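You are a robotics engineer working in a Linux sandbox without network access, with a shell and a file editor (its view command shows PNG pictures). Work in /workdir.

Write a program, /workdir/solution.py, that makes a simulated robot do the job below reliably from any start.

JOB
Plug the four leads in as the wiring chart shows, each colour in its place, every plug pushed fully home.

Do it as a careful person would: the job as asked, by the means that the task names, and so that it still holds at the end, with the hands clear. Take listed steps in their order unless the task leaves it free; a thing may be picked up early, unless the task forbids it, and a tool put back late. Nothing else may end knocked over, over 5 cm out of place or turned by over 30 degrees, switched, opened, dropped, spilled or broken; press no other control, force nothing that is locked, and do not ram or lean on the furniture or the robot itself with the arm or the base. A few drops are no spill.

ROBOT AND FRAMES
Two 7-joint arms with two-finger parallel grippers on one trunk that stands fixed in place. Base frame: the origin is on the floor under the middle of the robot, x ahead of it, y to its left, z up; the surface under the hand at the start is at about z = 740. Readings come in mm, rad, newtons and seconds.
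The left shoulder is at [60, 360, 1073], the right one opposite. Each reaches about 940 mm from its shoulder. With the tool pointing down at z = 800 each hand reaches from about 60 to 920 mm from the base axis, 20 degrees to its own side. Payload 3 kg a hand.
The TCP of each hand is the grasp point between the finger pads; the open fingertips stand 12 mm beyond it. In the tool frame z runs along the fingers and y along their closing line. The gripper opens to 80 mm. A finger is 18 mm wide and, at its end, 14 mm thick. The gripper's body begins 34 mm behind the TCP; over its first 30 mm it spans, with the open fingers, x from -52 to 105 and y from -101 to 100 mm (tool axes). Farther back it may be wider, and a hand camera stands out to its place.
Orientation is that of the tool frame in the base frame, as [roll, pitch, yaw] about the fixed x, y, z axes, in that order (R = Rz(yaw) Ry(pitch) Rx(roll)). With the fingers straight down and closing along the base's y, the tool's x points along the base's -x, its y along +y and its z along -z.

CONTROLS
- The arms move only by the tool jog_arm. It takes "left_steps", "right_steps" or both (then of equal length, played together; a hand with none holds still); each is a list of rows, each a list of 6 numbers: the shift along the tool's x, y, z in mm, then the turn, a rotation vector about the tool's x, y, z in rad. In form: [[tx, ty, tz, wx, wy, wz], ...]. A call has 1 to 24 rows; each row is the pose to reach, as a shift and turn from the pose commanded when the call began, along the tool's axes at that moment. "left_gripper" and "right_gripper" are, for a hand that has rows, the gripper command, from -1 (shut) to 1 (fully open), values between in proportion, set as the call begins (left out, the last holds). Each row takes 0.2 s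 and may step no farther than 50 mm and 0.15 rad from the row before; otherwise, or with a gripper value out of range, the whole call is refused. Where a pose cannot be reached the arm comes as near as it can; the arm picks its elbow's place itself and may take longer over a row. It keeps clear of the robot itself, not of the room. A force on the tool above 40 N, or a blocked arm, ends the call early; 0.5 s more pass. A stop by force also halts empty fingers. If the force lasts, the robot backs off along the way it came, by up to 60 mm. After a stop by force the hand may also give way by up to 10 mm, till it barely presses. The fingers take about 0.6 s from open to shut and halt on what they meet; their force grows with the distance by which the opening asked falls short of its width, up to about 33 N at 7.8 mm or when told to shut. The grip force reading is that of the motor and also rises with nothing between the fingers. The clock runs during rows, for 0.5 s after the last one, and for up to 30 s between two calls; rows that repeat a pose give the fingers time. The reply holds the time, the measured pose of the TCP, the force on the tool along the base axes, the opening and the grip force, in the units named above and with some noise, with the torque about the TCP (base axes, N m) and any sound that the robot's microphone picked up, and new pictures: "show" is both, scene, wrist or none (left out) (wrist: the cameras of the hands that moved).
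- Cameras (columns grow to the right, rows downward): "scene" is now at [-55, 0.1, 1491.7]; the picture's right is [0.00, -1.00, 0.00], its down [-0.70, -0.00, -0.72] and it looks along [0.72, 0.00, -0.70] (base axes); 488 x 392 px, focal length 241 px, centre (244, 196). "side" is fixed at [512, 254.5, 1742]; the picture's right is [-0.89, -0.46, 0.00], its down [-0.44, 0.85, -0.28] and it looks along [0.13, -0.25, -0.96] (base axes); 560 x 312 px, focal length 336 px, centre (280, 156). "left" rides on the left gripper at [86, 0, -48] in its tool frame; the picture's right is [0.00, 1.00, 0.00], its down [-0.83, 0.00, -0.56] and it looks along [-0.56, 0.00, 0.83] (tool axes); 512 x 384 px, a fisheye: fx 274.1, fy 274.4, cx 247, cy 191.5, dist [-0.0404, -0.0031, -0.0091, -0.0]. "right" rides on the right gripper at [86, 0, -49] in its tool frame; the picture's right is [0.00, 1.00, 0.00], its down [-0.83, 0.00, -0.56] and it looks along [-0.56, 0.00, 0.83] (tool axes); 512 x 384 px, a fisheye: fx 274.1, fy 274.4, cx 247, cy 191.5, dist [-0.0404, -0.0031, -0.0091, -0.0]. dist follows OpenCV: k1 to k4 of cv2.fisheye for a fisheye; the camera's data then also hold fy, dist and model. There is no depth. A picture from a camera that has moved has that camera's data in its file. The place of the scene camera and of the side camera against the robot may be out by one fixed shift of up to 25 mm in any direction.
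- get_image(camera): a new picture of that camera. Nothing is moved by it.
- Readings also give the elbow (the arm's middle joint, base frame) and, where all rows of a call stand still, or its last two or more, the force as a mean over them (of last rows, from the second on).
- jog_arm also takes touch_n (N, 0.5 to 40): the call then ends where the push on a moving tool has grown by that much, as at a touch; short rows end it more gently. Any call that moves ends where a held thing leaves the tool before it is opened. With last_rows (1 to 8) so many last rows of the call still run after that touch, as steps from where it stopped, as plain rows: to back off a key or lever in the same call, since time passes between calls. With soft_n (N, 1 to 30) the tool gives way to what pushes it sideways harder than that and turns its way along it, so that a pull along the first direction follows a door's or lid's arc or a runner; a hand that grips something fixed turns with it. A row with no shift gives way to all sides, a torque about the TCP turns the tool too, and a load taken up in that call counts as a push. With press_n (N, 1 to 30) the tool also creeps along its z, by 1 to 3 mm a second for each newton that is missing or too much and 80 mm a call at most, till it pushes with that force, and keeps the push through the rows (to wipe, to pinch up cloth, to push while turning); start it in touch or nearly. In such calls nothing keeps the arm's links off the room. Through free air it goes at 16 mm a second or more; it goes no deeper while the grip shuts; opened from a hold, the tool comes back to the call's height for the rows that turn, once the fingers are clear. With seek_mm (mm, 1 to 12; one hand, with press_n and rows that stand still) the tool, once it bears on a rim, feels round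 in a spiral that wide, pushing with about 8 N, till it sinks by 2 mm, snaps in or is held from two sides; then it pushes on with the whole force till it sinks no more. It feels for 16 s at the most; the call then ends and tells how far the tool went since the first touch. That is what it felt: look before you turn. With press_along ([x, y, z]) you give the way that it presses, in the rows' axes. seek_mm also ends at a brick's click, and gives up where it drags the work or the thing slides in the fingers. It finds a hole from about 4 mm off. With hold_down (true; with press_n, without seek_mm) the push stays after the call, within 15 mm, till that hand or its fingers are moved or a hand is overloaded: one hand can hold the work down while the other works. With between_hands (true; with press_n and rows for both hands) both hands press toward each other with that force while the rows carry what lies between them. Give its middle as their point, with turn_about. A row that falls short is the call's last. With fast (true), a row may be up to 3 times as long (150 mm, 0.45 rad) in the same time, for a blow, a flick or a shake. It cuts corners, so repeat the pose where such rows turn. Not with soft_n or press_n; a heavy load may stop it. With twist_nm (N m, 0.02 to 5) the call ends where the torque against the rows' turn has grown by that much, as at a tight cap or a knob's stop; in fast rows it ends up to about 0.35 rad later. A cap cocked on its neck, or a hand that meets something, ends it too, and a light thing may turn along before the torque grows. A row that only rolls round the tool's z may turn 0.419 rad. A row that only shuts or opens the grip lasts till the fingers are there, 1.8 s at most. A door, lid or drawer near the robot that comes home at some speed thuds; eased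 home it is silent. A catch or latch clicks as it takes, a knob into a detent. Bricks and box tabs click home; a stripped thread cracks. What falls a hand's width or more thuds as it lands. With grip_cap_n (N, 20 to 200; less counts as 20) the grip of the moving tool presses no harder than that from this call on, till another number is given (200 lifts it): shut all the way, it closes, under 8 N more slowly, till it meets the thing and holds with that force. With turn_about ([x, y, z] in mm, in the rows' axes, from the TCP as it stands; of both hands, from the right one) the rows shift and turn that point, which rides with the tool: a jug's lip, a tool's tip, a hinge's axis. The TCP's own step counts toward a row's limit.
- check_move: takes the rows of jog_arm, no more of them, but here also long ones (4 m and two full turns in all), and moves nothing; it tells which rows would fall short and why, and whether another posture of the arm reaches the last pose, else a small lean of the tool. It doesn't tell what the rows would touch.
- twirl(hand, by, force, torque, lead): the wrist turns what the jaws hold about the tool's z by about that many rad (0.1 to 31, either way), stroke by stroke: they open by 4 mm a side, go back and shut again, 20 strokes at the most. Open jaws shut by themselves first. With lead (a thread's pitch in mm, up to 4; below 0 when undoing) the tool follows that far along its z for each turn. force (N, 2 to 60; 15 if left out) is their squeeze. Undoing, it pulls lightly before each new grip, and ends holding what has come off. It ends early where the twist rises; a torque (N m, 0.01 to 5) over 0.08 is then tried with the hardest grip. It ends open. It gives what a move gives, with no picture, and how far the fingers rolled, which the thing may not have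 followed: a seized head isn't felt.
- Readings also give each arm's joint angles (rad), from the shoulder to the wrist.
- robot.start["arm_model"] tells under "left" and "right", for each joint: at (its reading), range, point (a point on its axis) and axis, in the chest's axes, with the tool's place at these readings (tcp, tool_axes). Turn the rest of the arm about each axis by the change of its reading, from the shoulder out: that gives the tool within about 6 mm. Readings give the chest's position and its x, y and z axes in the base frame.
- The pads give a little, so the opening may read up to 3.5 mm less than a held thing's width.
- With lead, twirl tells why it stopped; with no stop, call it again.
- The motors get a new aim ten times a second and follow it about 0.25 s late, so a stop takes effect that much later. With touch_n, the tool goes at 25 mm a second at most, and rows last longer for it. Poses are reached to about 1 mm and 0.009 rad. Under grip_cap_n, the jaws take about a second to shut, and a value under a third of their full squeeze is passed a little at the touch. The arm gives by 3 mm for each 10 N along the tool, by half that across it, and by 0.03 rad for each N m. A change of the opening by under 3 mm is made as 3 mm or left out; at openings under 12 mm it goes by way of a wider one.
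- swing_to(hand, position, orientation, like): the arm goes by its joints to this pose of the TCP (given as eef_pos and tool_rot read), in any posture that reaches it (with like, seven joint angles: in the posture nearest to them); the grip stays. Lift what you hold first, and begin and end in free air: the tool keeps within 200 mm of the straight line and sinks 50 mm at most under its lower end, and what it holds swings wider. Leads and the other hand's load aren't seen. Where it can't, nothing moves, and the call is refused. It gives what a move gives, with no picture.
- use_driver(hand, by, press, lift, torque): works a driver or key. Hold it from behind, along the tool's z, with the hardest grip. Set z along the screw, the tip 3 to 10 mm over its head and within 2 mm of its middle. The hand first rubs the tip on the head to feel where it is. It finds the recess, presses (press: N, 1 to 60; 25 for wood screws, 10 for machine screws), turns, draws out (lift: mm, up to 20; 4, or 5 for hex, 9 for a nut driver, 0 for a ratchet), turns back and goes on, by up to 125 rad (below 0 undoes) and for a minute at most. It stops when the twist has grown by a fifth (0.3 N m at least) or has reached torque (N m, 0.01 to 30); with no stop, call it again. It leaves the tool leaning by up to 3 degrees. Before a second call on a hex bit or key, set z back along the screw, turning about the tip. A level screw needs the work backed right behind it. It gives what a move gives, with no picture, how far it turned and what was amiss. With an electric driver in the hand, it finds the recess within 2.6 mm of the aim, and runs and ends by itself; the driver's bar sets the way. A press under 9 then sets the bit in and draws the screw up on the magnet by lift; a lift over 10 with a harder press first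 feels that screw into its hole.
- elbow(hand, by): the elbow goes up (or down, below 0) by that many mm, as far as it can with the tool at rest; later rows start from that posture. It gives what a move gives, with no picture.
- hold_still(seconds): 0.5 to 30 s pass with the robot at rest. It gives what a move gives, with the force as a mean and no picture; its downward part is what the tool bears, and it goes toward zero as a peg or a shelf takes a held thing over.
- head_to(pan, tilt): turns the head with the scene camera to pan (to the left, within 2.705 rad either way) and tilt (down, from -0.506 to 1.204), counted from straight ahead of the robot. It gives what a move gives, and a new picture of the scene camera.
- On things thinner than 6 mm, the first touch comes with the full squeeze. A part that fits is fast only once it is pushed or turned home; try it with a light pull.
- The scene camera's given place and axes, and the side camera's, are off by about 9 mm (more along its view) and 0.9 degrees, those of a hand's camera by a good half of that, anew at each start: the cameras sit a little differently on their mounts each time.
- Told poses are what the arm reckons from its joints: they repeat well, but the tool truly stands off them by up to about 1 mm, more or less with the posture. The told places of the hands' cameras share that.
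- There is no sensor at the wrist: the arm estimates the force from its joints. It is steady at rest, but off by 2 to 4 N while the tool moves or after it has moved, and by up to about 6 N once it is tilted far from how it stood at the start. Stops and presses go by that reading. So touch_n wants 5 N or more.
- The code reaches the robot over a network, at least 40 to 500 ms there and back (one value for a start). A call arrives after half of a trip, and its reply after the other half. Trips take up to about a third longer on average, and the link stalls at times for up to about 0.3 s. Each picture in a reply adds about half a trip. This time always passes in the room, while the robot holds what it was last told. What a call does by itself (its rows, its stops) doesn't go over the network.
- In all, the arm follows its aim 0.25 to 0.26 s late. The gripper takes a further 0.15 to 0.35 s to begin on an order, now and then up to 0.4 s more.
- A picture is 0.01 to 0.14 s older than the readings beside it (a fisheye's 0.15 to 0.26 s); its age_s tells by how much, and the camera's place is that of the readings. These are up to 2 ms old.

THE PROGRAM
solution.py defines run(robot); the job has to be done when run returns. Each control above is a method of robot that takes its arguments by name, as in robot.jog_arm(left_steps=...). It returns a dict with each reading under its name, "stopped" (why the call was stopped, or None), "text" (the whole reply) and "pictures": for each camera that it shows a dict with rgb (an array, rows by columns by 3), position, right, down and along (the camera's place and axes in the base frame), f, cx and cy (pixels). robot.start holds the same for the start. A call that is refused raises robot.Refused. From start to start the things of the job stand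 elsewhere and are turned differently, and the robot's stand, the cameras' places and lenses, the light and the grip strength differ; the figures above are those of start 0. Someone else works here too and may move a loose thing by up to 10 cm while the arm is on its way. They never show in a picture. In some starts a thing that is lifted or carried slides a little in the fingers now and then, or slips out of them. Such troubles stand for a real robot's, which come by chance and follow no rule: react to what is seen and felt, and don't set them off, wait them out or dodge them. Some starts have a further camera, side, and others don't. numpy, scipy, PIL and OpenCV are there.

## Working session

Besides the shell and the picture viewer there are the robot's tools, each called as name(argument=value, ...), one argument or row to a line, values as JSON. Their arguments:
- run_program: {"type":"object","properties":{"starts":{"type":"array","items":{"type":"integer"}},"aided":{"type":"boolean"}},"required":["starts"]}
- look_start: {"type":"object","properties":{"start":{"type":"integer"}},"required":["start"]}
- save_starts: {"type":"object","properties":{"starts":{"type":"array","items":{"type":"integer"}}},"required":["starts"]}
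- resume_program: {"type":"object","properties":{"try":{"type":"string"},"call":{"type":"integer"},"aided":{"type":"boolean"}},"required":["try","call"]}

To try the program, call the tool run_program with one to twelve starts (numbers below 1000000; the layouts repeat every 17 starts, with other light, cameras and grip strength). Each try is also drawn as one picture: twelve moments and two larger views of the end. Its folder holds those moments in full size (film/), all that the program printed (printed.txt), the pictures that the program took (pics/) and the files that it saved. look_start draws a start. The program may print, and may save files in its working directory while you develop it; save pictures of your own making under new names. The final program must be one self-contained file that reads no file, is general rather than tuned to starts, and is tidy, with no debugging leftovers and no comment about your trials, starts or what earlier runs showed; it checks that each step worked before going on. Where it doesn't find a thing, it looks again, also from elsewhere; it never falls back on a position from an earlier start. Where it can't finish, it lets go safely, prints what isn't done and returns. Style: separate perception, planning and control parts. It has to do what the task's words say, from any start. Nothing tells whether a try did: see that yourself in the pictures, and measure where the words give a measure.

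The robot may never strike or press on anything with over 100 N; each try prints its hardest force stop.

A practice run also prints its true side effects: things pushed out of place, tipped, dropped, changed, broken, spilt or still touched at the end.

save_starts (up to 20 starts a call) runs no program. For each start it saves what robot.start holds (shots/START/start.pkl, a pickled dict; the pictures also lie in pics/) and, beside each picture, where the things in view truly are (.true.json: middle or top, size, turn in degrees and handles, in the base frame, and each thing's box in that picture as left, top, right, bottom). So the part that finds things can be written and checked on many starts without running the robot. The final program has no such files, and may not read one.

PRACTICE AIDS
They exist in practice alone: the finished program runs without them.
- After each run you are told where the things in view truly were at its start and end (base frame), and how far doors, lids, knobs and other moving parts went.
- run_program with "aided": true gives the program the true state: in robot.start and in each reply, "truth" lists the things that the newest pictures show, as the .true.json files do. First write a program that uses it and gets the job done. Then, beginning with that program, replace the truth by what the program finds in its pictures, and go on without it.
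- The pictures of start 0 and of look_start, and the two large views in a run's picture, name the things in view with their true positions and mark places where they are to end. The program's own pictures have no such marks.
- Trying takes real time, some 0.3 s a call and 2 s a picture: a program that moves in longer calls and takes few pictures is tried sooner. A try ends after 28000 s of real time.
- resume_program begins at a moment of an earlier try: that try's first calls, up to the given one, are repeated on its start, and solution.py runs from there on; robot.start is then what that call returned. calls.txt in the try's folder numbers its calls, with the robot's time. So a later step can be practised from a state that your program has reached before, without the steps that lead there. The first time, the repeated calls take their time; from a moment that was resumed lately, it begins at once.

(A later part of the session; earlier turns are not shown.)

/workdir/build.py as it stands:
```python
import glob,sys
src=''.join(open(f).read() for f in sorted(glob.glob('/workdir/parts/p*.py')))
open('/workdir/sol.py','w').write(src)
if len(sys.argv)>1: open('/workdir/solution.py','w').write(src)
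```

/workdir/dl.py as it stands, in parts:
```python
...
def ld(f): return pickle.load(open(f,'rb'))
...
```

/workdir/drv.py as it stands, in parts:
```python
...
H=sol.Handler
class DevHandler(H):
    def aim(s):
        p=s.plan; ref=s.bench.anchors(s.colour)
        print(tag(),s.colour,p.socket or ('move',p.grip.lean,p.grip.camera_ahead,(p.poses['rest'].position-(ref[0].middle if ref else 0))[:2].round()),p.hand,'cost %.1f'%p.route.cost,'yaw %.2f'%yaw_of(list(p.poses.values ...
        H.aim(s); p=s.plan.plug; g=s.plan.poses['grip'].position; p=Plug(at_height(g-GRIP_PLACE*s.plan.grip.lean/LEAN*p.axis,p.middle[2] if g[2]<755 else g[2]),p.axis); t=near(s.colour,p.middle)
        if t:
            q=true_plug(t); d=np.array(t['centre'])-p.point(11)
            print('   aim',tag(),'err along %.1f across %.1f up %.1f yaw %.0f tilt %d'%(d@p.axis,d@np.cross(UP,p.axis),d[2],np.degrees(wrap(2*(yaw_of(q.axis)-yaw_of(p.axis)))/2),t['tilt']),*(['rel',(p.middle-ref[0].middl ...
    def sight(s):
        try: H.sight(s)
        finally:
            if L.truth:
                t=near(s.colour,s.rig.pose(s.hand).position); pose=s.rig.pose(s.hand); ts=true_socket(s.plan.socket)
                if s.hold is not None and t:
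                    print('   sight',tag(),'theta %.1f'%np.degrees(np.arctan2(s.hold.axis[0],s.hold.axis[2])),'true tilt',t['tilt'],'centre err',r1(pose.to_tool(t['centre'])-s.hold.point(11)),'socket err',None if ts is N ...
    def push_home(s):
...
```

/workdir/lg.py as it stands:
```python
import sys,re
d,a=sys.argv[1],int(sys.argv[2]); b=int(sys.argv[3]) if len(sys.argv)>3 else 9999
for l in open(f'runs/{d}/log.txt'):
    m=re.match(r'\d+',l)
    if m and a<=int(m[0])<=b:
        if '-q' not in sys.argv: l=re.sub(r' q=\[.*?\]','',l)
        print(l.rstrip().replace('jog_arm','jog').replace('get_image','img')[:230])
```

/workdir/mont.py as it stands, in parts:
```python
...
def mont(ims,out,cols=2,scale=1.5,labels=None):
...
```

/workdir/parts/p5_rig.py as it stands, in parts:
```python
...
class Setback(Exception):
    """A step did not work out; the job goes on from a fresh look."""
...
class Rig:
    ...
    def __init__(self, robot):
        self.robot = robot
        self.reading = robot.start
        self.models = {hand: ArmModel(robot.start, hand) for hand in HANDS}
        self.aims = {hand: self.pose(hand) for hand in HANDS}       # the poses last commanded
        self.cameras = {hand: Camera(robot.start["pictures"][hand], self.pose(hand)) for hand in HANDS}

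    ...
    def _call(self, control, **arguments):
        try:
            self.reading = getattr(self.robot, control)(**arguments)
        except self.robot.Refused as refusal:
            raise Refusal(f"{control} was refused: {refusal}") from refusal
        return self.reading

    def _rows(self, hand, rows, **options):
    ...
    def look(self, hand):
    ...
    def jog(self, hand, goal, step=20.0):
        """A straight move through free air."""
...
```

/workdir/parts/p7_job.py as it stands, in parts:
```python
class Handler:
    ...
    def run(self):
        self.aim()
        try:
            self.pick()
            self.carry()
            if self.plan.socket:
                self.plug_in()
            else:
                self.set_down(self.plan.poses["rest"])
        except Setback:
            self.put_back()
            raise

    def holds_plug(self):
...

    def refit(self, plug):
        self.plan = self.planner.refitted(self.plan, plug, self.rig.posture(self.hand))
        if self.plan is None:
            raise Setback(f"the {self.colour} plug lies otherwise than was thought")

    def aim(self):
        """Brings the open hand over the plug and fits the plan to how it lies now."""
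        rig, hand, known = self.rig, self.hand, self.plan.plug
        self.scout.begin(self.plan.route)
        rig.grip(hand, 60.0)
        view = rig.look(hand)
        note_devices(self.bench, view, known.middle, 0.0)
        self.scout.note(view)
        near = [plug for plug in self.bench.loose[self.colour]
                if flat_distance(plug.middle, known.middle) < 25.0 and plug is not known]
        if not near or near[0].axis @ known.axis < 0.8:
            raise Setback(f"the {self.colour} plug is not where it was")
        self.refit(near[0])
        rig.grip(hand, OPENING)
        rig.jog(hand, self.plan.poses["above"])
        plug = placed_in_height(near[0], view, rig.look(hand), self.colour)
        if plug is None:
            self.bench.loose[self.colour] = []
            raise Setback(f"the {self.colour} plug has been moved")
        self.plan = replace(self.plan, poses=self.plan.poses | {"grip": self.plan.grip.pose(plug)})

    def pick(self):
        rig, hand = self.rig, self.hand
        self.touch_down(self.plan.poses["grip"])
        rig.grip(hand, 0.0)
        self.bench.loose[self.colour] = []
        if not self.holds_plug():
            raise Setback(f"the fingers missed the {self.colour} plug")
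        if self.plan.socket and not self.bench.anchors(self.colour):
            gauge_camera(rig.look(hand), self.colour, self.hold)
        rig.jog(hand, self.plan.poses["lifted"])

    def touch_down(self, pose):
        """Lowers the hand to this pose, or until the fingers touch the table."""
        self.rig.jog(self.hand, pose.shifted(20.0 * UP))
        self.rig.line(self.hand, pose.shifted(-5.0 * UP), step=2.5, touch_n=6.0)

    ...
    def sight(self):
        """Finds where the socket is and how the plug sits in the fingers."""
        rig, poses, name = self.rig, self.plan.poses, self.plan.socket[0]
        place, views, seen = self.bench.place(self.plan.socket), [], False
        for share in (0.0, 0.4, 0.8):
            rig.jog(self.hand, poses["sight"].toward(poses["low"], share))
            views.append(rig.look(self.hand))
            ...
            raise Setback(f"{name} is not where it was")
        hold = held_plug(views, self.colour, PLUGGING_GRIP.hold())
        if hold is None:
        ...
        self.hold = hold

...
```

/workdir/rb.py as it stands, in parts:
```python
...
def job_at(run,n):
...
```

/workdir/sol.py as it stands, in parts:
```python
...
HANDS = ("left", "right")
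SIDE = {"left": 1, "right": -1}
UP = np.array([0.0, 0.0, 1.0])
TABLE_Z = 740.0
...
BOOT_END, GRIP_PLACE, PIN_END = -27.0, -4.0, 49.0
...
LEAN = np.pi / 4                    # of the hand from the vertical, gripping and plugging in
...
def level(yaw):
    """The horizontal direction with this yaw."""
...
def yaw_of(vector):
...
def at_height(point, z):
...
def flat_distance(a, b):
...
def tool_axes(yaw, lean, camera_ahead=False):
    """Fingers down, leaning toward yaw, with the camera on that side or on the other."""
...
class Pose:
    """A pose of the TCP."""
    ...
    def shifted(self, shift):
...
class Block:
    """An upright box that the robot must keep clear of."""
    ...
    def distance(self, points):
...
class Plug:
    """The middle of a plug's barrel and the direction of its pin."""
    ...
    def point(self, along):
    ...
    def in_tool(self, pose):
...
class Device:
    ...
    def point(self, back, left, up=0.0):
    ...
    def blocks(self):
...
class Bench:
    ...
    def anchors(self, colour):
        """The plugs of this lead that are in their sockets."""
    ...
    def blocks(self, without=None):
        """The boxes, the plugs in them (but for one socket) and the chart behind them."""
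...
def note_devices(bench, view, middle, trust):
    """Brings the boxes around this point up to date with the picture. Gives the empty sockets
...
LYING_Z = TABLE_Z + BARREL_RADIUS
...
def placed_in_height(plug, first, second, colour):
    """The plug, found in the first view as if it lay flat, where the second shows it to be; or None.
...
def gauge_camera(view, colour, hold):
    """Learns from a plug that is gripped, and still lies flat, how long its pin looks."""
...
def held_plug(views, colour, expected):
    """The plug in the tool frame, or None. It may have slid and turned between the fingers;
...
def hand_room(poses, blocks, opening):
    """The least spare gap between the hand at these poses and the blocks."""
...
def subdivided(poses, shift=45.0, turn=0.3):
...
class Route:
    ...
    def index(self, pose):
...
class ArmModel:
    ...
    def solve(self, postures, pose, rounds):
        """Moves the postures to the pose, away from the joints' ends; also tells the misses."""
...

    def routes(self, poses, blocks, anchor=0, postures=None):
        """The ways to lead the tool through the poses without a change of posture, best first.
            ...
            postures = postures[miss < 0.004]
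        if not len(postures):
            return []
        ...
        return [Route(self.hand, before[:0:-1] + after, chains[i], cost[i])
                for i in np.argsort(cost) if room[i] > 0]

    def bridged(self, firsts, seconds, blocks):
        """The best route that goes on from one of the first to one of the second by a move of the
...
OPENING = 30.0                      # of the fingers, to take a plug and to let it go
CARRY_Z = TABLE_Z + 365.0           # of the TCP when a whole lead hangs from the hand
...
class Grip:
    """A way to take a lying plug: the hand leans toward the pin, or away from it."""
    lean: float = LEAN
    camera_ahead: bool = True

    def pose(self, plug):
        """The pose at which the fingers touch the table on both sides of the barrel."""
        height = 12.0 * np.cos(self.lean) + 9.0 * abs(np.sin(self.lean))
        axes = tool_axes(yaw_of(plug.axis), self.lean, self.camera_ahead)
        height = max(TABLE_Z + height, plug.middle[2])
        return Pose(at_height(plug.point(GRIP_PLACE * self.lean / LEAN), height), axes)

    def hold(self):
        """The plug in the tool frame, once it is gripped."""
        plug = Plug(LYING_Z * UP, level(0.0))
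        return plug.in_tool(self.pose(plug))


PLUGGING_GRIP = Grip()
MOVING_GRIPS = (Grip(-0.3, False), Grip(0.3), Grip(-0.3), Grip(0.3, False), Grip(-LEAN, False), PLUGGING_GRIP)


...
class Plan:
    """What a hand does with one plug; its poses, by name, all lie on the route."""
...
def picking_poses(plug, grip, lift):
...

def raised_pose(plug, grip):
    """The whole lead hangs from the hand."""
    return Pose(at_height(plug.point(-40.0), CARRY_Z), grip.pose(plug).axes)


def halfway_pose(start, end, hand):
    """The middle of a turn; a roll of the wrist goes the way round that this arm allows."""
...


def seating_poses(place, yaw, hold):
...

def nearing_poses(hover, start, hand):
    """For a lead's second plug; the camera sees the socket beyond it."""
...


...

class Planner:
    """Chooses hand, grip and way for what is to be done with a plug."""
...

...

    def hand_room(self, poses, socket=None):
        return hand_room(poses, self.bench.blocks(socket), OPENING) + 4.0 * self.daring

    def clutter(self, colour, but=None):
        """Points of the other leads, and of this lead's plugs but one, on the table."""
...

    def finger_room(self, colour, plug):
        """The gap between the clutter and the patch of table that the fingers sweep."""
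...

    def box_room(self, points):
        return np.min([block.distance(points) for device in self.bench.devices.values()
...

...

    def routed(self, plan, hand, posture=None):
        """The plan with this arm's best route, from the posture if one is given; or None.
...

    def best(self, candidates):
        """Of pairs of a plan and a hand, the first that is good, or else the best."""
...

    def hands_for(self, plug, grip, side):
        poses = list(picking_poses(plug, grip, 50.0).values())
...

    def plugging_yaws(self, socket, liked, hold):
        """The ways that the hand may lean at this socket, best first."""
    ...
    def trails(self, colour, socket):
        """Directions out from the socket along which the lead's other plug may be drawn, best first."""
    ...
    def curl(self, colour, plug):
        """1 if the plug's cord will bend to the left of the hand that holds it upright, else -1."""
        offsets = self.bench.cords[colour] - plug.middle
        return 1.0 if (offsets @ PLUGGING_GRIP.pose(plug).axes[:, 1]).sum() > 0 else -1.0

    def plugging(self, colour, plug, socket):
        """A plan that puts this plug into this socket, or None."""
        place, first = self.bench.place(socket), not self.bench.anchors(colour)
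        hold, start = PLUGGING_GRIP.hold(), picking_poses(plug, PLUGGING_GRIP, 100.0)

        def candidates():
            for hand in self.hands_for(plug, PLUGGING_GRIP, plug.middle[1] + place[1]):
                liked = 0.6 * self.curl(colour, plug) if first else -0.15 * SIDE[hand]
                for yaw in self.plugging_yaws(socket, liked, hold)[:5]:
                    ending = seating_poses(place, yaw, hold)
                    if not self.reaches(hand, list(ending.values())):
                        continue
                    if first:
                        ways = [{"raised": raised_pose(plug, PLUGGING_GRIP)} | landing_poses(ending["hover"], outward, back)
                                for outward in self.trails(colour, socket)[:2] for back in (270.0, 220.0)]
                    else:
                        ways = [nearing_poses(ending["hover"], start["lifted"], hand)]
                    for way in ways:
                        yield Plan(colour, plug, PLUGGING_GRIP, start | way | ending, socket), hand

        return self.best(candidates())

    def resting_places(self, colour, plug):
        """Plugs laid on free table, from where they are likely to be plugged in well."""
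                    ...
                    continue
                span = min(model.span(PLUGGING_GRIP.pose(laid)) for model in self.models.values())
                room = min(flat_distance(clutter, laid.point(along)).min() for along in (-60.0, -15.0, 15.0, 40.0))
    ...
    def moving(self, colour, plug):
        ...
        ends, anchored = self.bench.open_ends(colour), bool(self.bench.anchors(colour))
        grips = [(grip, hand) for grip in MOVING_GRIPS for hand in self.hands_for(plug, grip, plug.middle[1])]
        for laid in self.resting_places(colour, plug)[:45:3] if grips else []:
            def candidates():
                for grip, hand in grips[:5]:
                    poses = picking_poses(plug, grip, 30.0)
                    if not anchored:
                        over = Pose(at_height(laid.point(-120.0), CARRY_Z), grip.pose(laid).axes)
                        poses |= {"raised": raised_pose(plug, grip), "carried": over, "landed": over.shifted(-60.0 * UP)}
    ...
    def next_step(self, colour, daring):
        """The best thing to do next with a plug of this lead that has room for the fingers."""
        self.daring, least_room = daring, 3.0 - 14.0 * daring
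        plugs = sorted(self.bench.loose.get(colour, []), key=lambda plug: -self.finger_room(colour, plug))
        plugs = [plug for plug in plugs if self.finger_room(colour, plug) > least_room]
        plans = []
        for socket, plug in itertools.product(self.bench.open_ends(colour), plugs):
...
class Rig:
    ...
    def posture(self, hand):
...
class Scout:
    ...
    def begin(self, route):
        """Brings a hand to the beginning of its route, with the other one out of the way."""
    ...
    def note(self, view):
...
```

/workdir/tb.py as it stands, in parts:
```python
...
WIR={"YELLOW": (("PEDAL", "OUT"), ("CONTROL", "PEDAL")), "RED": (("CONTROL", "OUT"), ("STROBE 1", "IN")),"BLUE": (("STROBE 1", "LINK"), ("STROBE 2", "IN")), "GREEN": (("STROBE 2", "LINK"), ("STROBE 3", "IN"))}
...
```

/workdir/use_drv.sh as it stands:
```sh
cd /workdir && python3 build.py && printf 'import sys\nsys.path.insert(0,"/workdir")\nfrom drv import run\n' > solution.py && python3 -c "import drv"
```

```bash
cd /workdir && python3 - <<'EOF'
import re
p='parts/p4_plan.py'; s=open(p).read()
s=s.replace('''    """A way to take a lying plug: the hand leans toward the pin, or away from it."""
    lean: float = LEAN
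    camera_ahead: bool = True

    def pose(self, plug):
        """The pose at which the fingers touch the table on both sides of the barrel."""
        height = 12.0 * np.cos(self.lean) + 9.0 * abs(np.sin(self.lean))
        axes = tool_axes(yaw_of(plug.axis), self.lean, self.camera_ahead)
        height = max(TABLE_Z + height, plug.middle[2])
        return Pose(at_height(plug.point(GRIP_PLACE * self.lean / LEAN), height), axes)

    def hold(self):
        """The plug in the tool frame, once it is gripped."""
        plug = Plug(LYING_Z * UP, level(0.0))
        return plug.in_tool(self.pose(plug))


PLUGGING_GRIP = Grip()
MOVING_GRIPS = (Grip(-0.3, False), Grip(0.3), Grip(-0.3), Grip(0.3, False), Grip(-LEAN, False), PLUGGING_GRIP)
''','''    """A way to take a lying plug: the hand leans toward the pin, or away from it. It may come
    askew, for the closing fingers turn the plug straight."""
    lean: float = LEAN
    skew: float = 0.0
    camera_ahead: bool = True

    @property
    def opening(self):
        return OPENING + 44.0 * abs(self.skew)

    def straight(self):
        return replace(self, skew=0.0)

    def pose(self, plug):
        """The pose at which the fingers touch the table on both sides of the barrel."""
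        height = 12.0 * np.cos(self.lean) + 9.0 * abs(np.sin(self.lean))
        axes = tool_axes(yaw_of(plug.axis) + self.skew, self.lean, self.camera_ahead)
        height = max(TABLE_Z + height, plug.middle[2])
        return Pose(at_height(plug.point(GRIP_PLACE * self.lean / LEAN), height), axes)

    def hold(self):
        """The plug in the tool frame, once it is gripped."""
        plug = Plug(LYING_Z * UP, level(0.0))
        return plug.in_tool(self.straight().pose(plug))


# The grips that may be used, best first.
PLUGGING_GRIPS = sorted((Grip(lean, skew) for lean in (LEAN, 0.65, 0.52) for skew in (0.0, 0.25, -0.25, 0.5, -0.5)),
                        key=lambda grip: LEAN - grip.lean + 0.4 * abs(grip.skew))
MOVING_GRIPS = [Grip(lean, skew, ahead) for skew in (0.0, 0.4, -0.4)
                for lean, ahead in ((-0.3, False), (0.3, True), (-0.3, True), (0.3, False), (-LEAN, False), (LEAN, True))]
''')
a=s.index('def raised_pose'); b=s.index('def halfway_pose')
s=s[:a]+'''def raised_pose(plug, grip):
    """The whole lead hangs from the hand."""
    return Pose(at_height(plug.point(-40.0), CARRY_Z), grip.pose(plug).axes)


'''+s[b:]
a=s.index('def nearing_poses'); b=s.index('class Planner')
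s=s[:a]+'''def nearing_poses(place, yaw, start, hand):
    """For a lead's second plug; the camera sees the socket beyond it."""
    near = Pose(place + 60.0 * UP, tool_axes(yaw, LEAN))
    sight = near.shifted(70.0 * UP - 65.0 * level(yaw))
    return {"halfway": halfway_pose(start, sight, hand), "sight": sight,
            "low": near.shifted(20.0 * UP - 45.0 * level(yaw))}


def landing_poses(place, yaw, outward, back):
    """For a lead's first plug: the hanging one is set down so far out from the socket, and drawn
    after the hand as low as can be, so that it stays away from the box."""
    near = Pose(place + 60.0 * UP, tool_axes(yaw, LEAN))
    carried = Pose(at_height(place + back * outward, CARRY_Z - 30.0), near.axes)
    return {"carried": carried, "landed": carried.shifted(-75.0 * UP),
            "sight": near.shifted(135.0 * outward + 75.0 * UP), "low": near.shifted(105.0 * outward)}


def laying_poses(laid, grip, lift):
    rest = grip.straight().pose(laid)
    return {"over": rest.shifted(lift * UP), "rest": rest}


'''+s[b:]
a=s.index('    def hand_room(self'); b=s.index('    def clutter')
s=s[:a]+'''    def hand_room(self, poses, socket=None, opening=OPENING):
        return hand_room(poses, self.bench.blocks(socket), opening) + 4.0 * self.daring

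'''+s[b:]
a=s.index('    def finger_room'); b=s.index('    def box_room')
s=s[:a]+'''    def finger_room(self, colour, plug, grip=Grip()):
        """The gap between the clutter and the patch of table that the fingers sweep."""
        patch = Block(plug.point(-2.0), (9.0, grip.opening / 2 + 14.0, 50.0), yaw_of(plug.axis) + grip.skew)
        return np.sort(patch.distance(self.clutter(colour, plug)))[3]

'''+s[b:]
a=s.index('    def routed'); b=s.index('    def best')
s=s[:a]+'''    def routes(self, hand, poses, anchors=(0,), socket=None):
        """This arm's ways through the poses, best first."""
        if self.hand_room(subdivided(poses, 25.0, 0.2), socket) < 0:
            return []
        routes = [route for anchor in anchors
                  for route in self.models[hand].routes(poses, self.bench.blocks(socket), anchor, 10.0 * self.daring)]
        return sorted(routes, key=lambda route: route.cost)

    def routed(self, plan, hand):
        """The plan with this arm's best route, or None. While a whole lead hangs from the hand,
        the arm is free to change its posture."""
        poses = list(plan.poses.values())
        if "carried" in plan.poses:
            split = list(plan.poses).index("carried")
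            seconds = self.routes(hand, poses[split:], [len(poses) - split - 1], plan.socket)
            firsts = self.routes(hand, poses[:split], [1]) if seconds else []
            route = self.models[hand].bridged(firsts, seconds, self.bench.blocks())
        else:
            route = next(iter(self.routes(hand, poses, [1, len(poses) - 1], plan.socket)), None)
        return replace(plan, route=route) if route else None

'''+s[b:]
a=s.index('    def hands_for'); b=s.index('    def plugging_yaws')
s=s[:a]+'''    def pickings(self, colour, plug, grips, side):
        """The pairs of a grip and a hand with which the plug can be taken, that side's hand first."""
        for grip, hand in itertools.product(grips, HANDS if side > 0 else HANDS[::-1]):
            if (self.finger_room(colour, plug, grip) > 3.0 - 14.0 * self.daring
                    and self.hand_room([grip.pose(plug)], None, grip.opening) > 0
                    and self.routes(hand, list(picking_poses(plug, grip, 50.0).values()))):
                yield grip, hand

'''+s[b:]
s=s.replace("PLUGGING_GRIP.pose(plug).axes[:, 1]","Grip().pose(plug).axes[:, 1]").replace("PLUGGING_GRIP.pose(laid)","Grip().pose(laid)")
a=s.index('    def plugging(self'); b=s.index('    def resting_places')
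s=s[:a]+'''    def plugging(self, colour, plug, socket):
        """A plan that puts this plug into this socket, or None."""
        place, first = self.bench.place(socket), not self.bench.anchors(colour)

        def candidates(grip, hand):
            start = picking_poses(plug, grip, 100.0)
            liked = 0.6 * self.curl(colour, plug) if first else -0.15 * SIDE[hand]
            for yaw in self.plugging_yaws(socket, liked, grip.hold())[:7:1 if first else 2]:
                ending = seating_poses(place, yaw, grip.hold())
                if not self.routes(hand, list(ending.values()), socket=socket):
                    continue
                if first:
                    ways = [{"raised": raised_pose(plug, grip)} | landing_poses(place, yaw, outward, back)
                            for outward in self.trails(colour, socket)[:2] for back in (270.0, 220.0)]
                else:
                    ways = [nearing_poses(place, yaw, start["lifted"], hand)]
                for way in ways:
                    yield Plan(colour, plug, grip, start | way | ending, socket), hand

        pickings = itertools.islice(self.pickings(colour, plug, PLUGGING_GRIPS, plug.middle[1] + place[1]), 8)
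        return self.best(pair for picking in pickings for pair in candidates(*picking))

'''+s[b:]
s=s.replace("grips = [(grip, hand) for grip in MOVING_GRIPS for hand in self.hands_for(plug, grip, plug.middle[1])]","grips = list(itertools.islice(self.pickings(colour, plug, MOVING_GRIPS, plug.middle[1]), 5))").replace("in grips[:5]:","in grips:").replace("grip.pose(laid).axes)","grip.straight().pose(laid).axes)")
s=s.replace('''        self.daring, least_room = daring, 3.0 - 14.0 * daring
''','''        self.daring = daring
''').replace('''        plugs = [plug for plug in plugs if self.finger_room(colour, plug) > least_room]
''','')
open(p,'w').write(s)
p='parts/p3_arm.py'; s=open(p).read()
a=s.index('    def routes(self'); b=s.index('        if not len(postures):')
s=s[:a]+'''    def routes(self, poses, blocks, anchor=0, slack=0.0):
        """The ways to lead the tool through the poses without a change of posture, best first.
        They are grown both ways from the pose with the index anchor. The links may come nearer
        to things than usual by slack."""
        before, after = subdivided(poses[:anchor + 1])[::-1], subdivided(poses[anchor:])
        postures, miss = self.solve(self.seeds, poses[anchor], 30)
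        postures = postures[miss < 0.004]
'''+s[b:]
s=s.replace("if room[i] > 0]","if room[i] > -slack]")
open(p,'w').write(s)
EOF
python3 build.py; cat > t2.py <<'EOF'
from rb import *
import sol
Bs=[(-132,43,132),(-100,30,-157),(-131,38,-145),(-143,-33,-159),(-114,25,-146),(-150,9,-136),(-170,34,-156),(-149,54,115)]
tot=[[] for b in Bs]; t0=time.time(); by={}
for s in map(int,sys.argv[2:]):
    j,T=job_at(f'{"018" if s in(6,7) else "008"}_start{s}',9); b=j.bench; P=j.planner; P.daring=float(sys.argv[1])
    for c,(e1,e2) in WIR.items():
        for first,second in ((e1,e2),(e2,e1)):
            b.plugged={first}
            for i,(x,y,d) in enumerate(Bs):
                m=1 if (s+i)%2 else -1
                p=Plug(at_height(b.place(first)+[x,m*y,0],747),level(m*np.radians(d))); b.loose[c]=[p]
                plan=P.plugging(c,p,second); ok=plan is not None and plan.route.cost<12
                tot[i].append((plan.grip.lean,abs(plan.grip.skew),plan.route.cost) if ok else None); by.setdefault(second,[]).append(ok)
            b.loose[c]=[]
for B,t in zip(Bs,tot):
    g=[x for x in t if x]; print(B,'%.2f'%(len(g)/len(t)),np.mean(g,0) if g else '')
print('t',round(time.time()-t0),{' '.join(k):float(round(np.mean(v),2)) for k,v in by.items()})
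EOF
(OMP_NUM_THREADS=1 timeout 560 python3 t2.py 0 0 6 > o1.txt & OMP_NUM_THREADS=1 timeout 560 python3 t2.py 0.5 0 6 > o2.txt; wait; cat o1.txt o2.txt)
```

```text
(-132, 43, 132) 1.00 [0.54 0.25 1.56]
(-100, 30, -157) 0.00 
(-131, 38, -145) 1.00 [0.59 0.25 1.28]
(-143, -33, -159) 1.00 [0.64 0.23 1.42]
(-114, 25, -146) 0.81 [0.52 0.25 1.62]
(-150, 9, -136) 1.00 [0.77 0.25 1.14]
(-170, 34, -156) 1.00 [0.76 0.02 1.18]
(-149, 54, 115) 1.00 [0.79 0.16 0.67]
t 27 {'CONTROL PEDAL': 0.81, 'PEDAL OUT': 0.88, 'STROBE 1 IN': 0.81, 'CONTROL OUT': 0.81, 'STROBE 2 IN': 0.88, 'STROBE 1 LINK': 0.88, 'STROBE 3 IN': 0.88, 'STROBE 2 LINK': 0.88}
(-132, 43, 132) 1.00 [0.56 0.23 1.58]
(-100, 30, -157) 0.31 [0.52 0.25 1.8 ]
(-131, 38, -145) 1.00 [0.62 0.19 1.04]
(-143, -33, -159) 1.00 [0.62 0.03 1.58]
(-114, 25, -146) 0.81 [0.52 0.25 1.63]
(-150, 9, -136) 1.00 [0.78 0.16 1.12]
(-170, 34, -156) 1.00 [0.76 0.02 1.13]
(-149, 54, 115) 1.00 [0.79 0.08 0.65]
t 27 {'CONTROL PEDAL': 0.81, 'PEDAL OUT': 1.0, 'STROBE 1 IN': 0.94, 'CONTROL OUT': 0.81, 'STROBE 2 IN': 0.88, 'STROBE 1 LINK': 0.88, 'STROBE 3 IN': 0.88, 'STROBE 2 LINK': 0.94}
```

```bash
cd /workdir && python3 - <<'EOF'
p='parts/p5_rig.py'; s=open(p).read()
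s=s.replace('''        self.reading = robot.start
''','''        self.reading = robot.start
        self.snaps = 0              # how many have been heard so far
''')
s=s.replace('''from refusal
        return self.reading''','''from refusal
        self.snaps += "snap" in self.reading["text"]
        return self.reading''')
open(p,'w').write(s)
p='parts/p7_job.py'; s=open(p).read()
a=s.index('    def refit(self'); b=s.index('    def touch_down')
s=s[:a]+'''    def aim(self):
        """Brings the open hand over the plug, and gives the pose at which to grip it."""
        rig, hand, known, grip = self.rig, self.hand, self.plan.plug, self.plan.grip
        self.scout.begin(self.plan.route)
        rig.grip(hand, 60.0)
        view = rig.look(hand)
        note_devices(self.bench, view, known.middle, 0.0)
        self.scout.note(view)
        near = [plug for plug in self.bench.loose[self.colour] if plug is not known
                and flat_distance(plug.middle, known.middle) < 10.0 and plug.axis @ known.axis > 0.985]
        if not near or self.planner.hand_room([grip.pose(near[0])], None, grip.opening) < -2.0:
            raise Setback(f"the {self.colour} plug lies otherwise than was thought")
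        rig.grip(hand, grip.opening)
        rig.jog(hand, grip.pose(near[0]).shifted(40.0 * UP))
        plug = placed_in_height(near[0], view, rig.look(hand), self.colour)
        if plug is None:
            self.bench.loose[self.colour] = []
            raise Setback(f"the {self.colour} plug has been moved")
        return grip.pose(plug)

    def pick(self, pose):
        rig, hand = self.rig, self.hand
        self.touch_down(pose)
        rig.grip(hand, 0.0)
        self.bench.loose[self.colour] = []
        if not self.holds_plug():
            raise Setback(f"the fingers missed the {self.colour} plug")
        if self.plan.socket and not self.bench.anchors(self.colour):
            gauge_camera(rig.look(hand), self.colour, self.hold)
        rig.jog(hand, self.plan.poses["lifted"])

'''+s[b:]
s=s.replace('''        self.aim()
        try:
            self.pick()
''','''        pose = self.aim()
        try:
            self.pick(pose)
''')
s=s.replace("held_plug(views, self.colour, PLUGGING_GRIP.hold())","held_plug(views, self.colour, self.plan.grip.hold())")
open(p,'w').write(s)
p='drv.py'; s=open(p).read()
s=s.replace("p.socket or ('move',p.grip.lean,p.grip.camera_ahead,","'lean %.2f skew %.2f'%(p.grip.lean,p.grip.skew),p.socket or ('move',p.grip.camera_ahead,")
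s=s.replace("H.aim(s); p=s.plan.plug; g=s.plan.poses['grip'].position; p=Plug(at_height(g-GRIP_PLACE*s.plan.grip.lean/LEAN*p.axis,p.middle[2] if g[2]<755 else g[2]),p.axis)","G=H.aim(s); p=s.plan.plug; g=G.position; ax=level(yaw_of(G.axes[:,1]*(1 if p.axis@np.cross(G.axes[:,1],UP)>0 else -1))-np.pi/2-s.plan.grip.skew); p=Plug(at_height(g-GRIP_PLACE*s.plan.grip.lean/LEAN*ax,747 if g[2]<755 else g[2]),ax)")
s=s.replace("if ref else []))\n    def sight","if ref else []))\n        return G\n    def sight")
s=s.replace("""'theta %.1f'%np.degrees(np.arctan2(s.hold.axis[0],s.hold.axis[2])),'true tilt',t['tilt'],""","""'theta %.1f'%np.degrees(np.arctan2(s.hold.axis[0],s.hold.axis[2])),'true tilt',t['tilt'],""")
open(p,'w').write(s)
EOF
bash use_drv.sh
```

```text
(no output)
```

run_program(
  starts=[6,7],
  aided=true,
)

```text
start 6: the program ran to its end; ended at 542 s after 333 calls; force stops 2, the hardest at 40 N; side effects: none; picture: runs/020_start6/film.png
truly, at the start (base frame, mm): yellow lead middle [529.0, 96.0, 743.0]; yellow plug middle [641.0, 85.0, 747.0], turned -127.0 degrees; yellow plug middle [568.0, -10.0, 747.0], turned -127.0 degrees; red lead middle [539.0, -321.0, 743.0]; red plug middle [649.0, -295.0, 747.0], turned -109.0 degrees; red plug middle [609.0, -409.0, 747.0], turned -109.0 degrees; blue lead middle [541.0, 221.0, 743.0]; blue plug middle [600.0, 317.0, 747.0], turned -64.0 degrees; blue plug middle [653.0, 210.0, 747.0], turned -64.0 degrees; green lead middle [542.0, -180.0, 743.0]; green plug middle [620.0, -97.0, 747.0], turned -75.0 degrees; green plug middle [651.0, -213.0, 747.0], turned -75.0 degrees; second strobe middle [802.0, -215.0, 799.0], turned -90.0 degrees; strobe controller middle [802.0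, 158.0, 762.0], turned -100.0 degrees; third strobe middle [810.0, -412.0, 799.0], turned -89.0 degrees; foot switch middle [827.0, 313.0, 768.0], turned -81.0 degrees
truly, at the end (base frame, mm): yellow lead middle [768.0, 242.0, 879.0]; yellow plug middle [767.0, 205.0, 792.0], turned 171.0 degrees; yellow plug middle [785.0, 307.0, 792.0], turned 55.0 degrees; red lead middle [756.0, 99.0, 832.0]; red plug middle [753.0, 126.0, 792.0], turned 127.0 degrees; red plug middle [775.0, 12.0, 792.0], turned 47.0 degrees; blue lead middle [770.0, -129.0, 888.0]; blue plug middle [760.0, -175.0, 792.0], turned 140.0 degrees; blue plug middle [768.0, -68.0, 792.0], turned 70.0 degrees; green lead middle [760.0, -285.0, 829.0]; green plug middle [760.0, -255.0, 792.0], turned 127.0 degrees; green plug middle [767.0, -373.0, 792.0], turned 41.0 degrees
NTROL', 'OUT') right cost 1.1 yaw 0.60 daring 0.0 t 171.3
   aim [c103 d26] err along 1.8 across 0.7 up 0.0 yaw 0 tilt 90
   sight [c123 d30] theta 45.9 true tilt 0 centre err [ 1.2 -0.4  0.5] socket err [-0.2  0.6] w 13.2
   push [c127 d30] from 9.7 to 29.0 calls 2 True [-1.2 -3.7 24.1]
   end [c130 d31] [753.0, 126.0, 792.0] 0
[c133 d32] RED lean 0.79 skew 0.00 ('STROBE 1', 'IN') left cost 1.3 yaw -0.00 daring 0.0 t 228.0
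   aim [c142 d34] err along 0.6 across -0.2 up 6.0 yaw -13 tilt 76 rel [-162.   46.] dir -161
   sight [c156 d37] theta 44.0 true tilt 4 centre err [ 2.   0.3 -1.1] socket err [0.2 0.7] w 13.4
   push [c160 d37] from 8.7 to 29.5 calls 2 True [ 0.2  2.1 23.6]
   end [c164 d38] [775.0, 12.0, 792.0] 0
[c164 d38] GREEN lean 0.79 skew 0.00 ('STROBE 2', 'LINK') right cost 3.6 yaw 0.60 daring 0.0 t 278.9
   aim [c175 d40] err along 2.6 across -0.0 up 0.0 yaw 0 tilt 90
   sight [c210 d44] theta 45.4 true tilt 0 centre err [ 1.  -0.1  1.6] socket err [0.4 0.4] w 13.2
   push [c214 d44] from 9.6 to 28.9 calls 2 True [-4.8 -3.3 23. ]
   end [c217 d45] [760.0, -255.0, 792.0] 1
[c221 d46] GREEN lean 0.52 skew 0.00 ('STROBE 3', 'IN') right cost 1.7 yaw 0.15 daring 0.0 t 362.1
[c226 d47] Setback: the GREEN plug lies otherwise than was thought
[c226 d47] GREEN lean 0.52 skew -0.25 ('STROBE 3', 'IN') right cost 1.7 yaw 0.15 daring 0.0 t 370.8
   aim [c231 d49] err along 2.7 across 1.1 up 0.0 yaw -1 tilt 90 rel [-124.   -5.] dir -133
   sight [c245 d52] theta 63.9 true tilt 17 centre err [0.2 0.2 1.6] socket err [0.5 0.7] w 13.0
   enter calls 3 True depth 17.5
   push [c250 d52] from 17.5 to 30.2 calls 2 True [ 0.4 -0.6  1.7]
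   end [c253 d53] [767.0, -373.0, 792.0] 0
[c253 d53] BLUE lean 0.79 skew 0.00 ('STROBE 1', 'LINK') left cost 1.1 yaw -0.30 daring 0.0 t 410.3
   aim [c267 d55] err along 0.5 across -0.5 up 0.0 yaw 0 tilt 90
   sight [c287 d59] theta 45.8 true tilt 0 centre err [0.9 0.2 0.3] socket err [-0.4  0.7] w 13.2
   push [c291 d59] from 9.8 to 29.3 calls 2 True [-3.2  5.5 23.9]
   end [c295 d60] [768.0, -68.0, 792.0] 0
[c299 d61] BLUE lean 0.65 skew 0.25 ('STROBE 2', 'IN') right cost 1.1 yaw 0.15 daring 0.0 t 486.2
   aim [c308 d63] err along 1.3 across 0.7 up 1.0 yaw 7 tilt 84 rel [-133.  -43.] dir 148
   sight [c322 d66] theta 52.6 true tilt 5 centre err [ 2.1 -0.5 -0.4] socket err [0.5 0.5] w 13.4
   push [c326 d66] from 8.9 to 29.0 calls 2 True [ 3.7 -0.9 25. ]
   end [c329 d67] [760.0, -175.0, 792.0] 0
DONE 8 t 541.7 calls 332 pics 68

start 7: the program ran to its end; ended at 574 s after 340 calls; force stops 0; side effects: none; picture: runs/020_start7/film.png
truly, at the start (base frame, mm): yellow lead middle [491.0, 87.0, 743.0]; yellow plug middle [602.0, 107.0, 747.0], turned -111.0 degrees; yellow plug middle [558.0, -5.0, 747.0], turned -111.0 degrees; red lead middle [403.0, -285.0, 743.0]; red plug middle [515.0, -265.0, 747.0], turned -112.0 degrees; red plug middle [470.0, -377.0, 747.0], turned -112.0 degrees; blue lead middle [545.0, 422.0, 743.0]; blue plug middle [655.0, 449.0, 747.0], turned -108.0 degrees; blue plug middle [617.0, 335.0, 747.0], turned -108.0 degrees; green lead middle [514.0, -176.0, 743.0]; green plug middle [610.0, -116.0, 747.0], turned -90.0 degrees; green plug middle [611.0, -236.0, 747.0], turned -90.0 degrees; strobe controller middle [746.0, 205.0, 762.0], turned -99.0 degrees; foot switch middle [789.0, 349.0, 768.0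], turned -92.0 degrees; first strobe middle [748.0, 22.0, 799.0], turned -86.0 degrees; second strobe middle [765.0, -168.0, 799.0], turned -93.0 degrees
truly, at the end (base frame, mm): yellow lead middle [744.0, 321.0, 840.0]; yellow plug middle [747.0, 351.0, 792.0], turned 109.0 degrees; yellow plug middle [711.0, 251.0, 792.0], turned -36.0 degrees; red lead middle [717.0, 106.0, 884.0]; red plug middle [703.0, 59.0, 792.0], turned 119.0 degrees; red plug middle [698.0, 172.0, 792.0], turned 101.0 degrees; blue lead middle [748.0, -60.0, 841.0]; blue plug middle [709.0, -21.0, 792.0], turned 92.0 degrees; blue plug middle [724.0, -126.0, 792.0], turned -39.0 degrees; green lead middle [726.0, -224.0, 830.0]; green plug middle [721.0, -206.0, 792.0], turned 127.0 degrees; green plug middle [751.0, -301.0, 792.0], turned 50.0 degrees
-0.00 daring 0.0 t 176.4
   aim [c118 d25] err along 1.5 across 0.5 up 0.0 yaw 0 tilt 90
   sight [c141 d29] theta 46.9 true tilt 0 centre err [0.5 0.1 0.2] socket err [ 0.5 -0.2] w 13.2
   enter calls 3 True depth 17.2
   push [c146 d29] from 17.2 to 29.2 calls 2 True [-6.2  2.8 24.1]
   end [c149 d30] [709.0, -21.0, 792.0] 1
[c153 d31] YELLOW lean 0.79 skew 0.00 ('PEDAL', 'OUT') left cost 2.7 yaw 0.30 daring 0.0 t 260.9
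   aim [c160 d33] err along 1.4 across -0.1 up 0.0 yaw 0 tilt 90
   sight [c180 d37] theta 46.3 true tilt 0 centre err [0.1 0.4 0.9] socket err [0.3 0.9] w 13.2
   push [c184 d37] from 9.8 to 30.5 calls 2 True [-2.1 -0.1 23.8]
   end [c187 d38] [747.0, 351.0, 792.0] 0
[c191 d39] YELLOW lean 0.79 skew -0.50 ('CONTROL', 'PEDAL') left cost 1.6 yaw 0.15 daring 0.0 t 323.7
   aim [c197 d41] err along 1.3 across 0.2 up 3.0 yaw 9 tilt 79 rel [-129.   70.] dir 144
   sight [c210 d44] theta 38.0 true tilt 10 centre err [ 3.9 -0.5 -2.3] socket err [0.8 0.1] w 13.5
   push [c214 d44] from 8.6 to 34.3 calls 2 True [ 2.1  2.4 24.2]
   end [c217 d45] [710.0, 251.0, 792.0] 1
[c217 d45] BLUE lean 0.65 skew -0.25 ('STROBE 2', 'IN') right cost 1.2 yaw 0.15 daring 0.0 t 363.8
   aim [c227 d47] err along 2.4 across 0.5 up 1.0 yaw 4 tilt 81 rel [-144.    1.] dir 171
   sight [c239 d50] theta 50.7 true tilt 5 centre err [ 0.4  0.8 -0.3] socket err [-0.4 -1.5] w 13.5
   push [c243 d50] from 10.5 to 29.9 calls 2 True [ 3.8 -0.5 23.6]
   end [c246 d51] [724.0, -126.0, 792.0] 0
[c246 d51] RED lean 0.65 skew 0.00 ('CONTROL', 'OUT') left cost 2.0 yaw 0.15 daring 0.0 t 411.0
   aim [c257 d53] err along 1.8 across -0.2 up 0.0 yaw 1 tilt 90
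   sight [c277 d57] theta 53.6 true tilt 8 centre err [ 1.1 -0.3  0.2] socket err [ 0.7 -0. ] w 12.9
   push [c281 d57] from 10.5 to 29.7 calls 2 True [-5.8  1.9 23. ]
   end [c284 d58] [698.0, 172.0, 792.0] 0
[c288 d59] RED lean -0.30 skew 0.00 ('move', False, array([-237.,  -54.])) left cost 0.2 yaw 0.22 daring 0.0 t 490.9
   aim [c296 d61] err along -0.3 across -0.2 up 0.0 yaw 2 tilt 90 rel [-77. -31.] dir 158
[c309 d62] RED lean 0.79 skew 0.00 ('STROBE 1', 'IN') left cost 1.2 yaw -0.15 daring 0.0 t 525.5
   aim [c315 d64] err along 2.0 across 0.9 up 0.0 yaw -0 tilt 90 rel [-163.  -50.] dir 159
   sight [c329 d67] theta 44.5 true tilt 0 centre err [0.9 0.1 0.5] socket err [ 0.1 -0.3] w 12.9
   push [c333 d67] from 10.0 to 29.0 calls 2 True [-6.9  4.6 25.5]
   end [c336 d68] [703.0, 59.0, 792.0] 1
DONE 8 t 573.4 calls 339 pics 69
```

```bash
cd /workdir && grep -n "stopped" runs/020_start6/log.txt | grep -v "changed by as much" | sed 's/q=\[[^]]*\]//' | cut -c1-420; python3 lg.py 020_start6 245 253 -q | cut -c1-200; head -22 runs/020_start6/printed.txt | cut -c1-170;  head -10 runs/020_start7/printed.txt | cut -c1-170; grep -c REFUSED runs/020_*/log.txt; grep REFUSED runs/020_start6/log.txt | cut -c1-250 | head -5
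```

```text
87:87 jog_arm l t=151.1 p=[759.3, 201.8, 818.0] F=[0.3, -1.2, 2.1] w=13.2   {'press_n': 12.0, 'seek_mm': 7.0} ['the left tool went since the first touch: [-0.2, -0.3, -18.6]', 'stopped in row 1 (left hand): it sank and bears again, or is held from two sides; the commanded pose is now the measured one']
89:89 jog_arm l t=156.2 p=[760.0, 202.4, 807.0] F=[-1.1, 0.1, 1.5] w=13.2   {'press_n': 25.0} ['stopped in row 7 (left hand): the force on the tool passed its limit at 40 N (the readings are from after the stop); the commanded pose is now the measured one']
248:248 jog_arm r t=403.5 p=[757.8, -374.1, 819.4] F=[2.0, -0.1, 2.0] w=13.0   {'press_n': 12.0, 'seek_mm': 7.0} ['the right tool went since the first touch: [-1.3, -0.7, -17.4]', 'stopped in row 1 (right hand): it sank and bears again, or is held from two sides; the commanded pose is now the measured one']
250:250 jog_arm r t=407.4 p=[758.8, -374.1, 806.8] F=[0.4, -0.6, 1.7] w=13.0   {'press_n': 25.0} ['stopped in row 1 (right hand): the force on the tool passed its limit at 40 N (the readings are from after the stop); the commanded pose is now the measured one']
245 img right d52
246 jog r t=396.6 p=[759.7, -373.3, 845.0] F=[1.0, -1.4, 1.6] w=13.0 q=[ 0.73  0.87 -0.79  1.92  2.76  0.69 -2.31]
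247 jog r t=398.9 p=[759.4, -373.2, 836.8] F=[2.6, -1.6, 0.4] w=13.0 q=[ 0.73  0.89 -0.79  1.92  2.77  0.7  -2.32]  {'touch_n': 10.0} ["stopped in row 8 (right hand): the force on the tool changed by 
248 jog r t=403.5 p=[757.8, -374.1, 819.4] F=[2.0, -0.1, 2.0] w=13.0 q=[ 0.72  0.92 -0.77  1.91  2.8   0.72 -2.33]  {'press_n': 12.0, 'seek_mm': 7.0} ['the right tool went since the first touch: [-1.3
249 jog r t=406.4 p=[758.8, -374.0, 807.1] F=[-5.8, -2.7, 25.7] w=13.2 q=[ 0.71  0.95 -0.76  1.89  2.82  0.72 -2.33]  {'touch_n': 28.0} ['heard: snap']
250 jog r t=407.4 p=[758.8, -374.1, 806.8] F=[0.4, -0.6, 1.7] w=13.0 q=[ 0.71  0.95 -0.76  1.89  2.82  0.72 -2.33]  {'press_n': 25.0} ['stopped in row 1 (right hand): the force on the tool passed its 
251 jog r t=408.7 p=[758.8, -374.1, 806.8] F=[2.0, -0.8, 0.9] w=29.9 q=[ 0.71  0.95 -0.76  1.89  2.82  0.72 -2.33]  {'right_gripper': -0.25}
252 jog r t=410.3 p=[696.9, -383.7, 837.3] F=[0.7, -1.3, 0.7] w=29.9 q=[ 0.81  0.77 -0.84  2.15  2.8   0.79 -2.4 ]
253 img right d53
[c30 d9] YELLOW lean 0.79 skew 0.00 ('PEDAL', 'OUT') left cost 1.8 yaw -0.60 daring 0.0 t 58.0
   aim [c37 d11] err along 1.9 across 0.3 up 0.0 yaw 0 tilt 90
   sight [c55 d15] theta 46.1 true tilt 1 centre err [0.2 0.1 0.7] socket err [-0.1  0.8] w 13.2
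   push [c59 d15] from 10.5 to 29.4 calls 2 True [-0.5 -0.8 24.1]
   end [c62 d16] [785.0, 307.0, 792.0] 0
[c66 d17] YELLOW lean 0.52 skew 0.25 ('CONTROL', 'PEDAL') left cost 1.9 yaw 0.30 daring 0.0 t 118.3
   aim [c72 d19] err along 2.0 across -0.6 up 0.0 yaw 2 tilt 89 rel [-90.  57.] dir 102
   sight [c84 d22] theta 63.2 true tilt 15 centre err [-0.9  0.1  0.3] socket err [0.  0.1] w 13.4
   enter calls 3 True depth 19.0
   push [c89 d22] from 19.0 to 30.0 calls 2 True [-1.1  0.1  1.5]
   end [c92 d23] [767.0, 205.0, 792.0] 1
[c92 d23] RED lean 0.79 skew 0.00 ('CONTROL', 'OUT') right cost 1.0 yaw 0.60 daring 0.0 t 159.3
[c98 d24] Setback: the RED plug lies otherwise than was thought
[c98 d24] RED lean 0.79 skew 0.00 ('CONTROL', 'OUT') right cost 1.1 yaw 0.60 daring 0.0 t 171.3
   aim [c103 d26] err along 1.8 across 0.7 up 0.0 yaw 0 tilt 90
   sight [c123 d30] theta 45.9 true tilt 0 centre err [ 1.2 -0.4  0.5] socket err [-0.2  0.6] w 13.2
   push [c127 d30] from 9.7 to 29.0 calls 2 True [-1.2 -3.7 24.1]
   end [c130 d31] [753.0, 126.0, 792.0] 0
[c133 d32] RED lean 0.79 skew 0.00 ('STROBE 1', 'IN') left cost 1.3 yaw -0.00 daring 0.0 t 228.0
   aim [c142 d34] err along 0.6 across -0.2 up 6.0 yaw -13 tilt 76 rel [-162.   46.] dir -161
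   sight [c156 d37] theta 44.0 true tilt 4 centre err [ 2.   0.3 -1.1] socket err [0.2 0.7] w 13.4
   push [c160 d37] from 8.7 to 29.5 calls 2 True [ 0.2  2.1 23.6]
[c30 d9] GREEN lean 0.79 skew 0.00 ('STROBE 2', 'LINK') right cost 2.3 yaw 0.60 daring 0.0 t 57.1
   aim [c39 d11] err along 2.1 across 0.9 up 0.0 yaw -1 tilt 90
   sight [c65 d15] theta 45.9 true tilt 1 centre err [0.2 0.9 1.2] socket err [ 1.1 -1.9] w 13.2
   push [c69 d15] from 10.5 to 29.8 calls 2 True [-1.1  2.7 23.8]
   end [c72 d16] [721.0, -206.0, 792.0] 0
[c77 d17] GREEN lean 0.52 skew -0.25 ('STROBE 3', 'IN') right cost 1.1 yaw 0.45 daring 0.0 t 136.2
   aim [c83 d19] err along 1.5 across -0.3 up 0.0 yaw -0 tilt 90 rel [-123.   19.] dir -140
   sight [c97 d22] theta 61.1 true tilt 16 centre err [0.6 1.3 1.2] socket err [ 0.9 -1.7] w 13.2
   push [c101 d22] from 9.9 to 29.4 calls 2 True [-5.9  1.  23.3]
   end [c104 d23] [751.0, -301.0, 792.0] 1
runs/020_start6/log.txt:3
runs/020_start7/log.txt:1
184 swing_to REFUSED it found no way there; nothing moved
192 swing_to REFUSED it found no way there; nothing moved
200 swing_to REFUSED it found no way there; nothing moved
```

View /workdir/runs/020_start6/film.png

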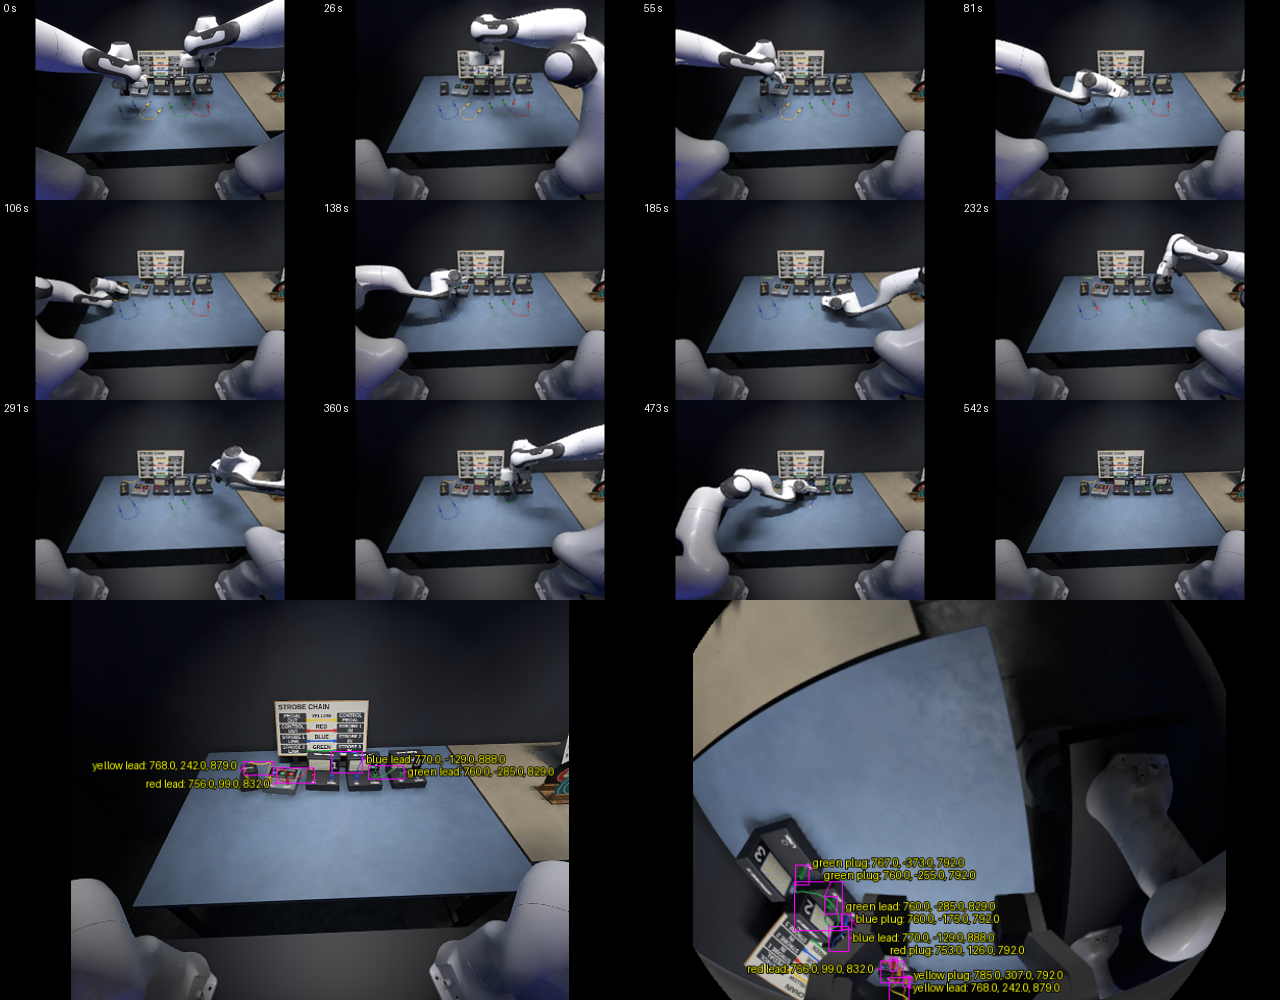

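```bash
cd /workdir && cat > t1.py <<'EOF'
from dl import *
ims=[];L=[]
for s,n in ((0,5),(2,11),(9,5),(13,11),(122,5),(130,11)):
    d=ld(f'runs/008_start{s}/d{n}.pkl'); ims.append(d['pic']['rgb']); L.append(f'{s} {n} {d["cam"]}')
    print(s,n,np.round(d['pic']['position']),[(t['name'],t['centre'],t.get('yaw'),t.get('size')) for t in d['truth'] if 'chart' in t['name']])
mont(ims,'v/a.png',3,1.0,L)
EOF
python3 t1.py
```

```text
0 5 [ 566.   86. 1142.] []
2 11 [ 565.  -86. 1141.] []
9 5 [ 568.   85. 1140.] [('wiring chart', [943.0, 110.0, 882.0], -90.0, [430.0, 135.0, 284.0])]
13 11 [ 566.  -86. 1142.] []
122 5 [ 565.   86. 1142.] [('wiring chart', [943.0, 10.0, 882.0], -90.0, [430.0, 135.0, 284.0])]
130 11 [ 566.  -87. 1141.] []
```

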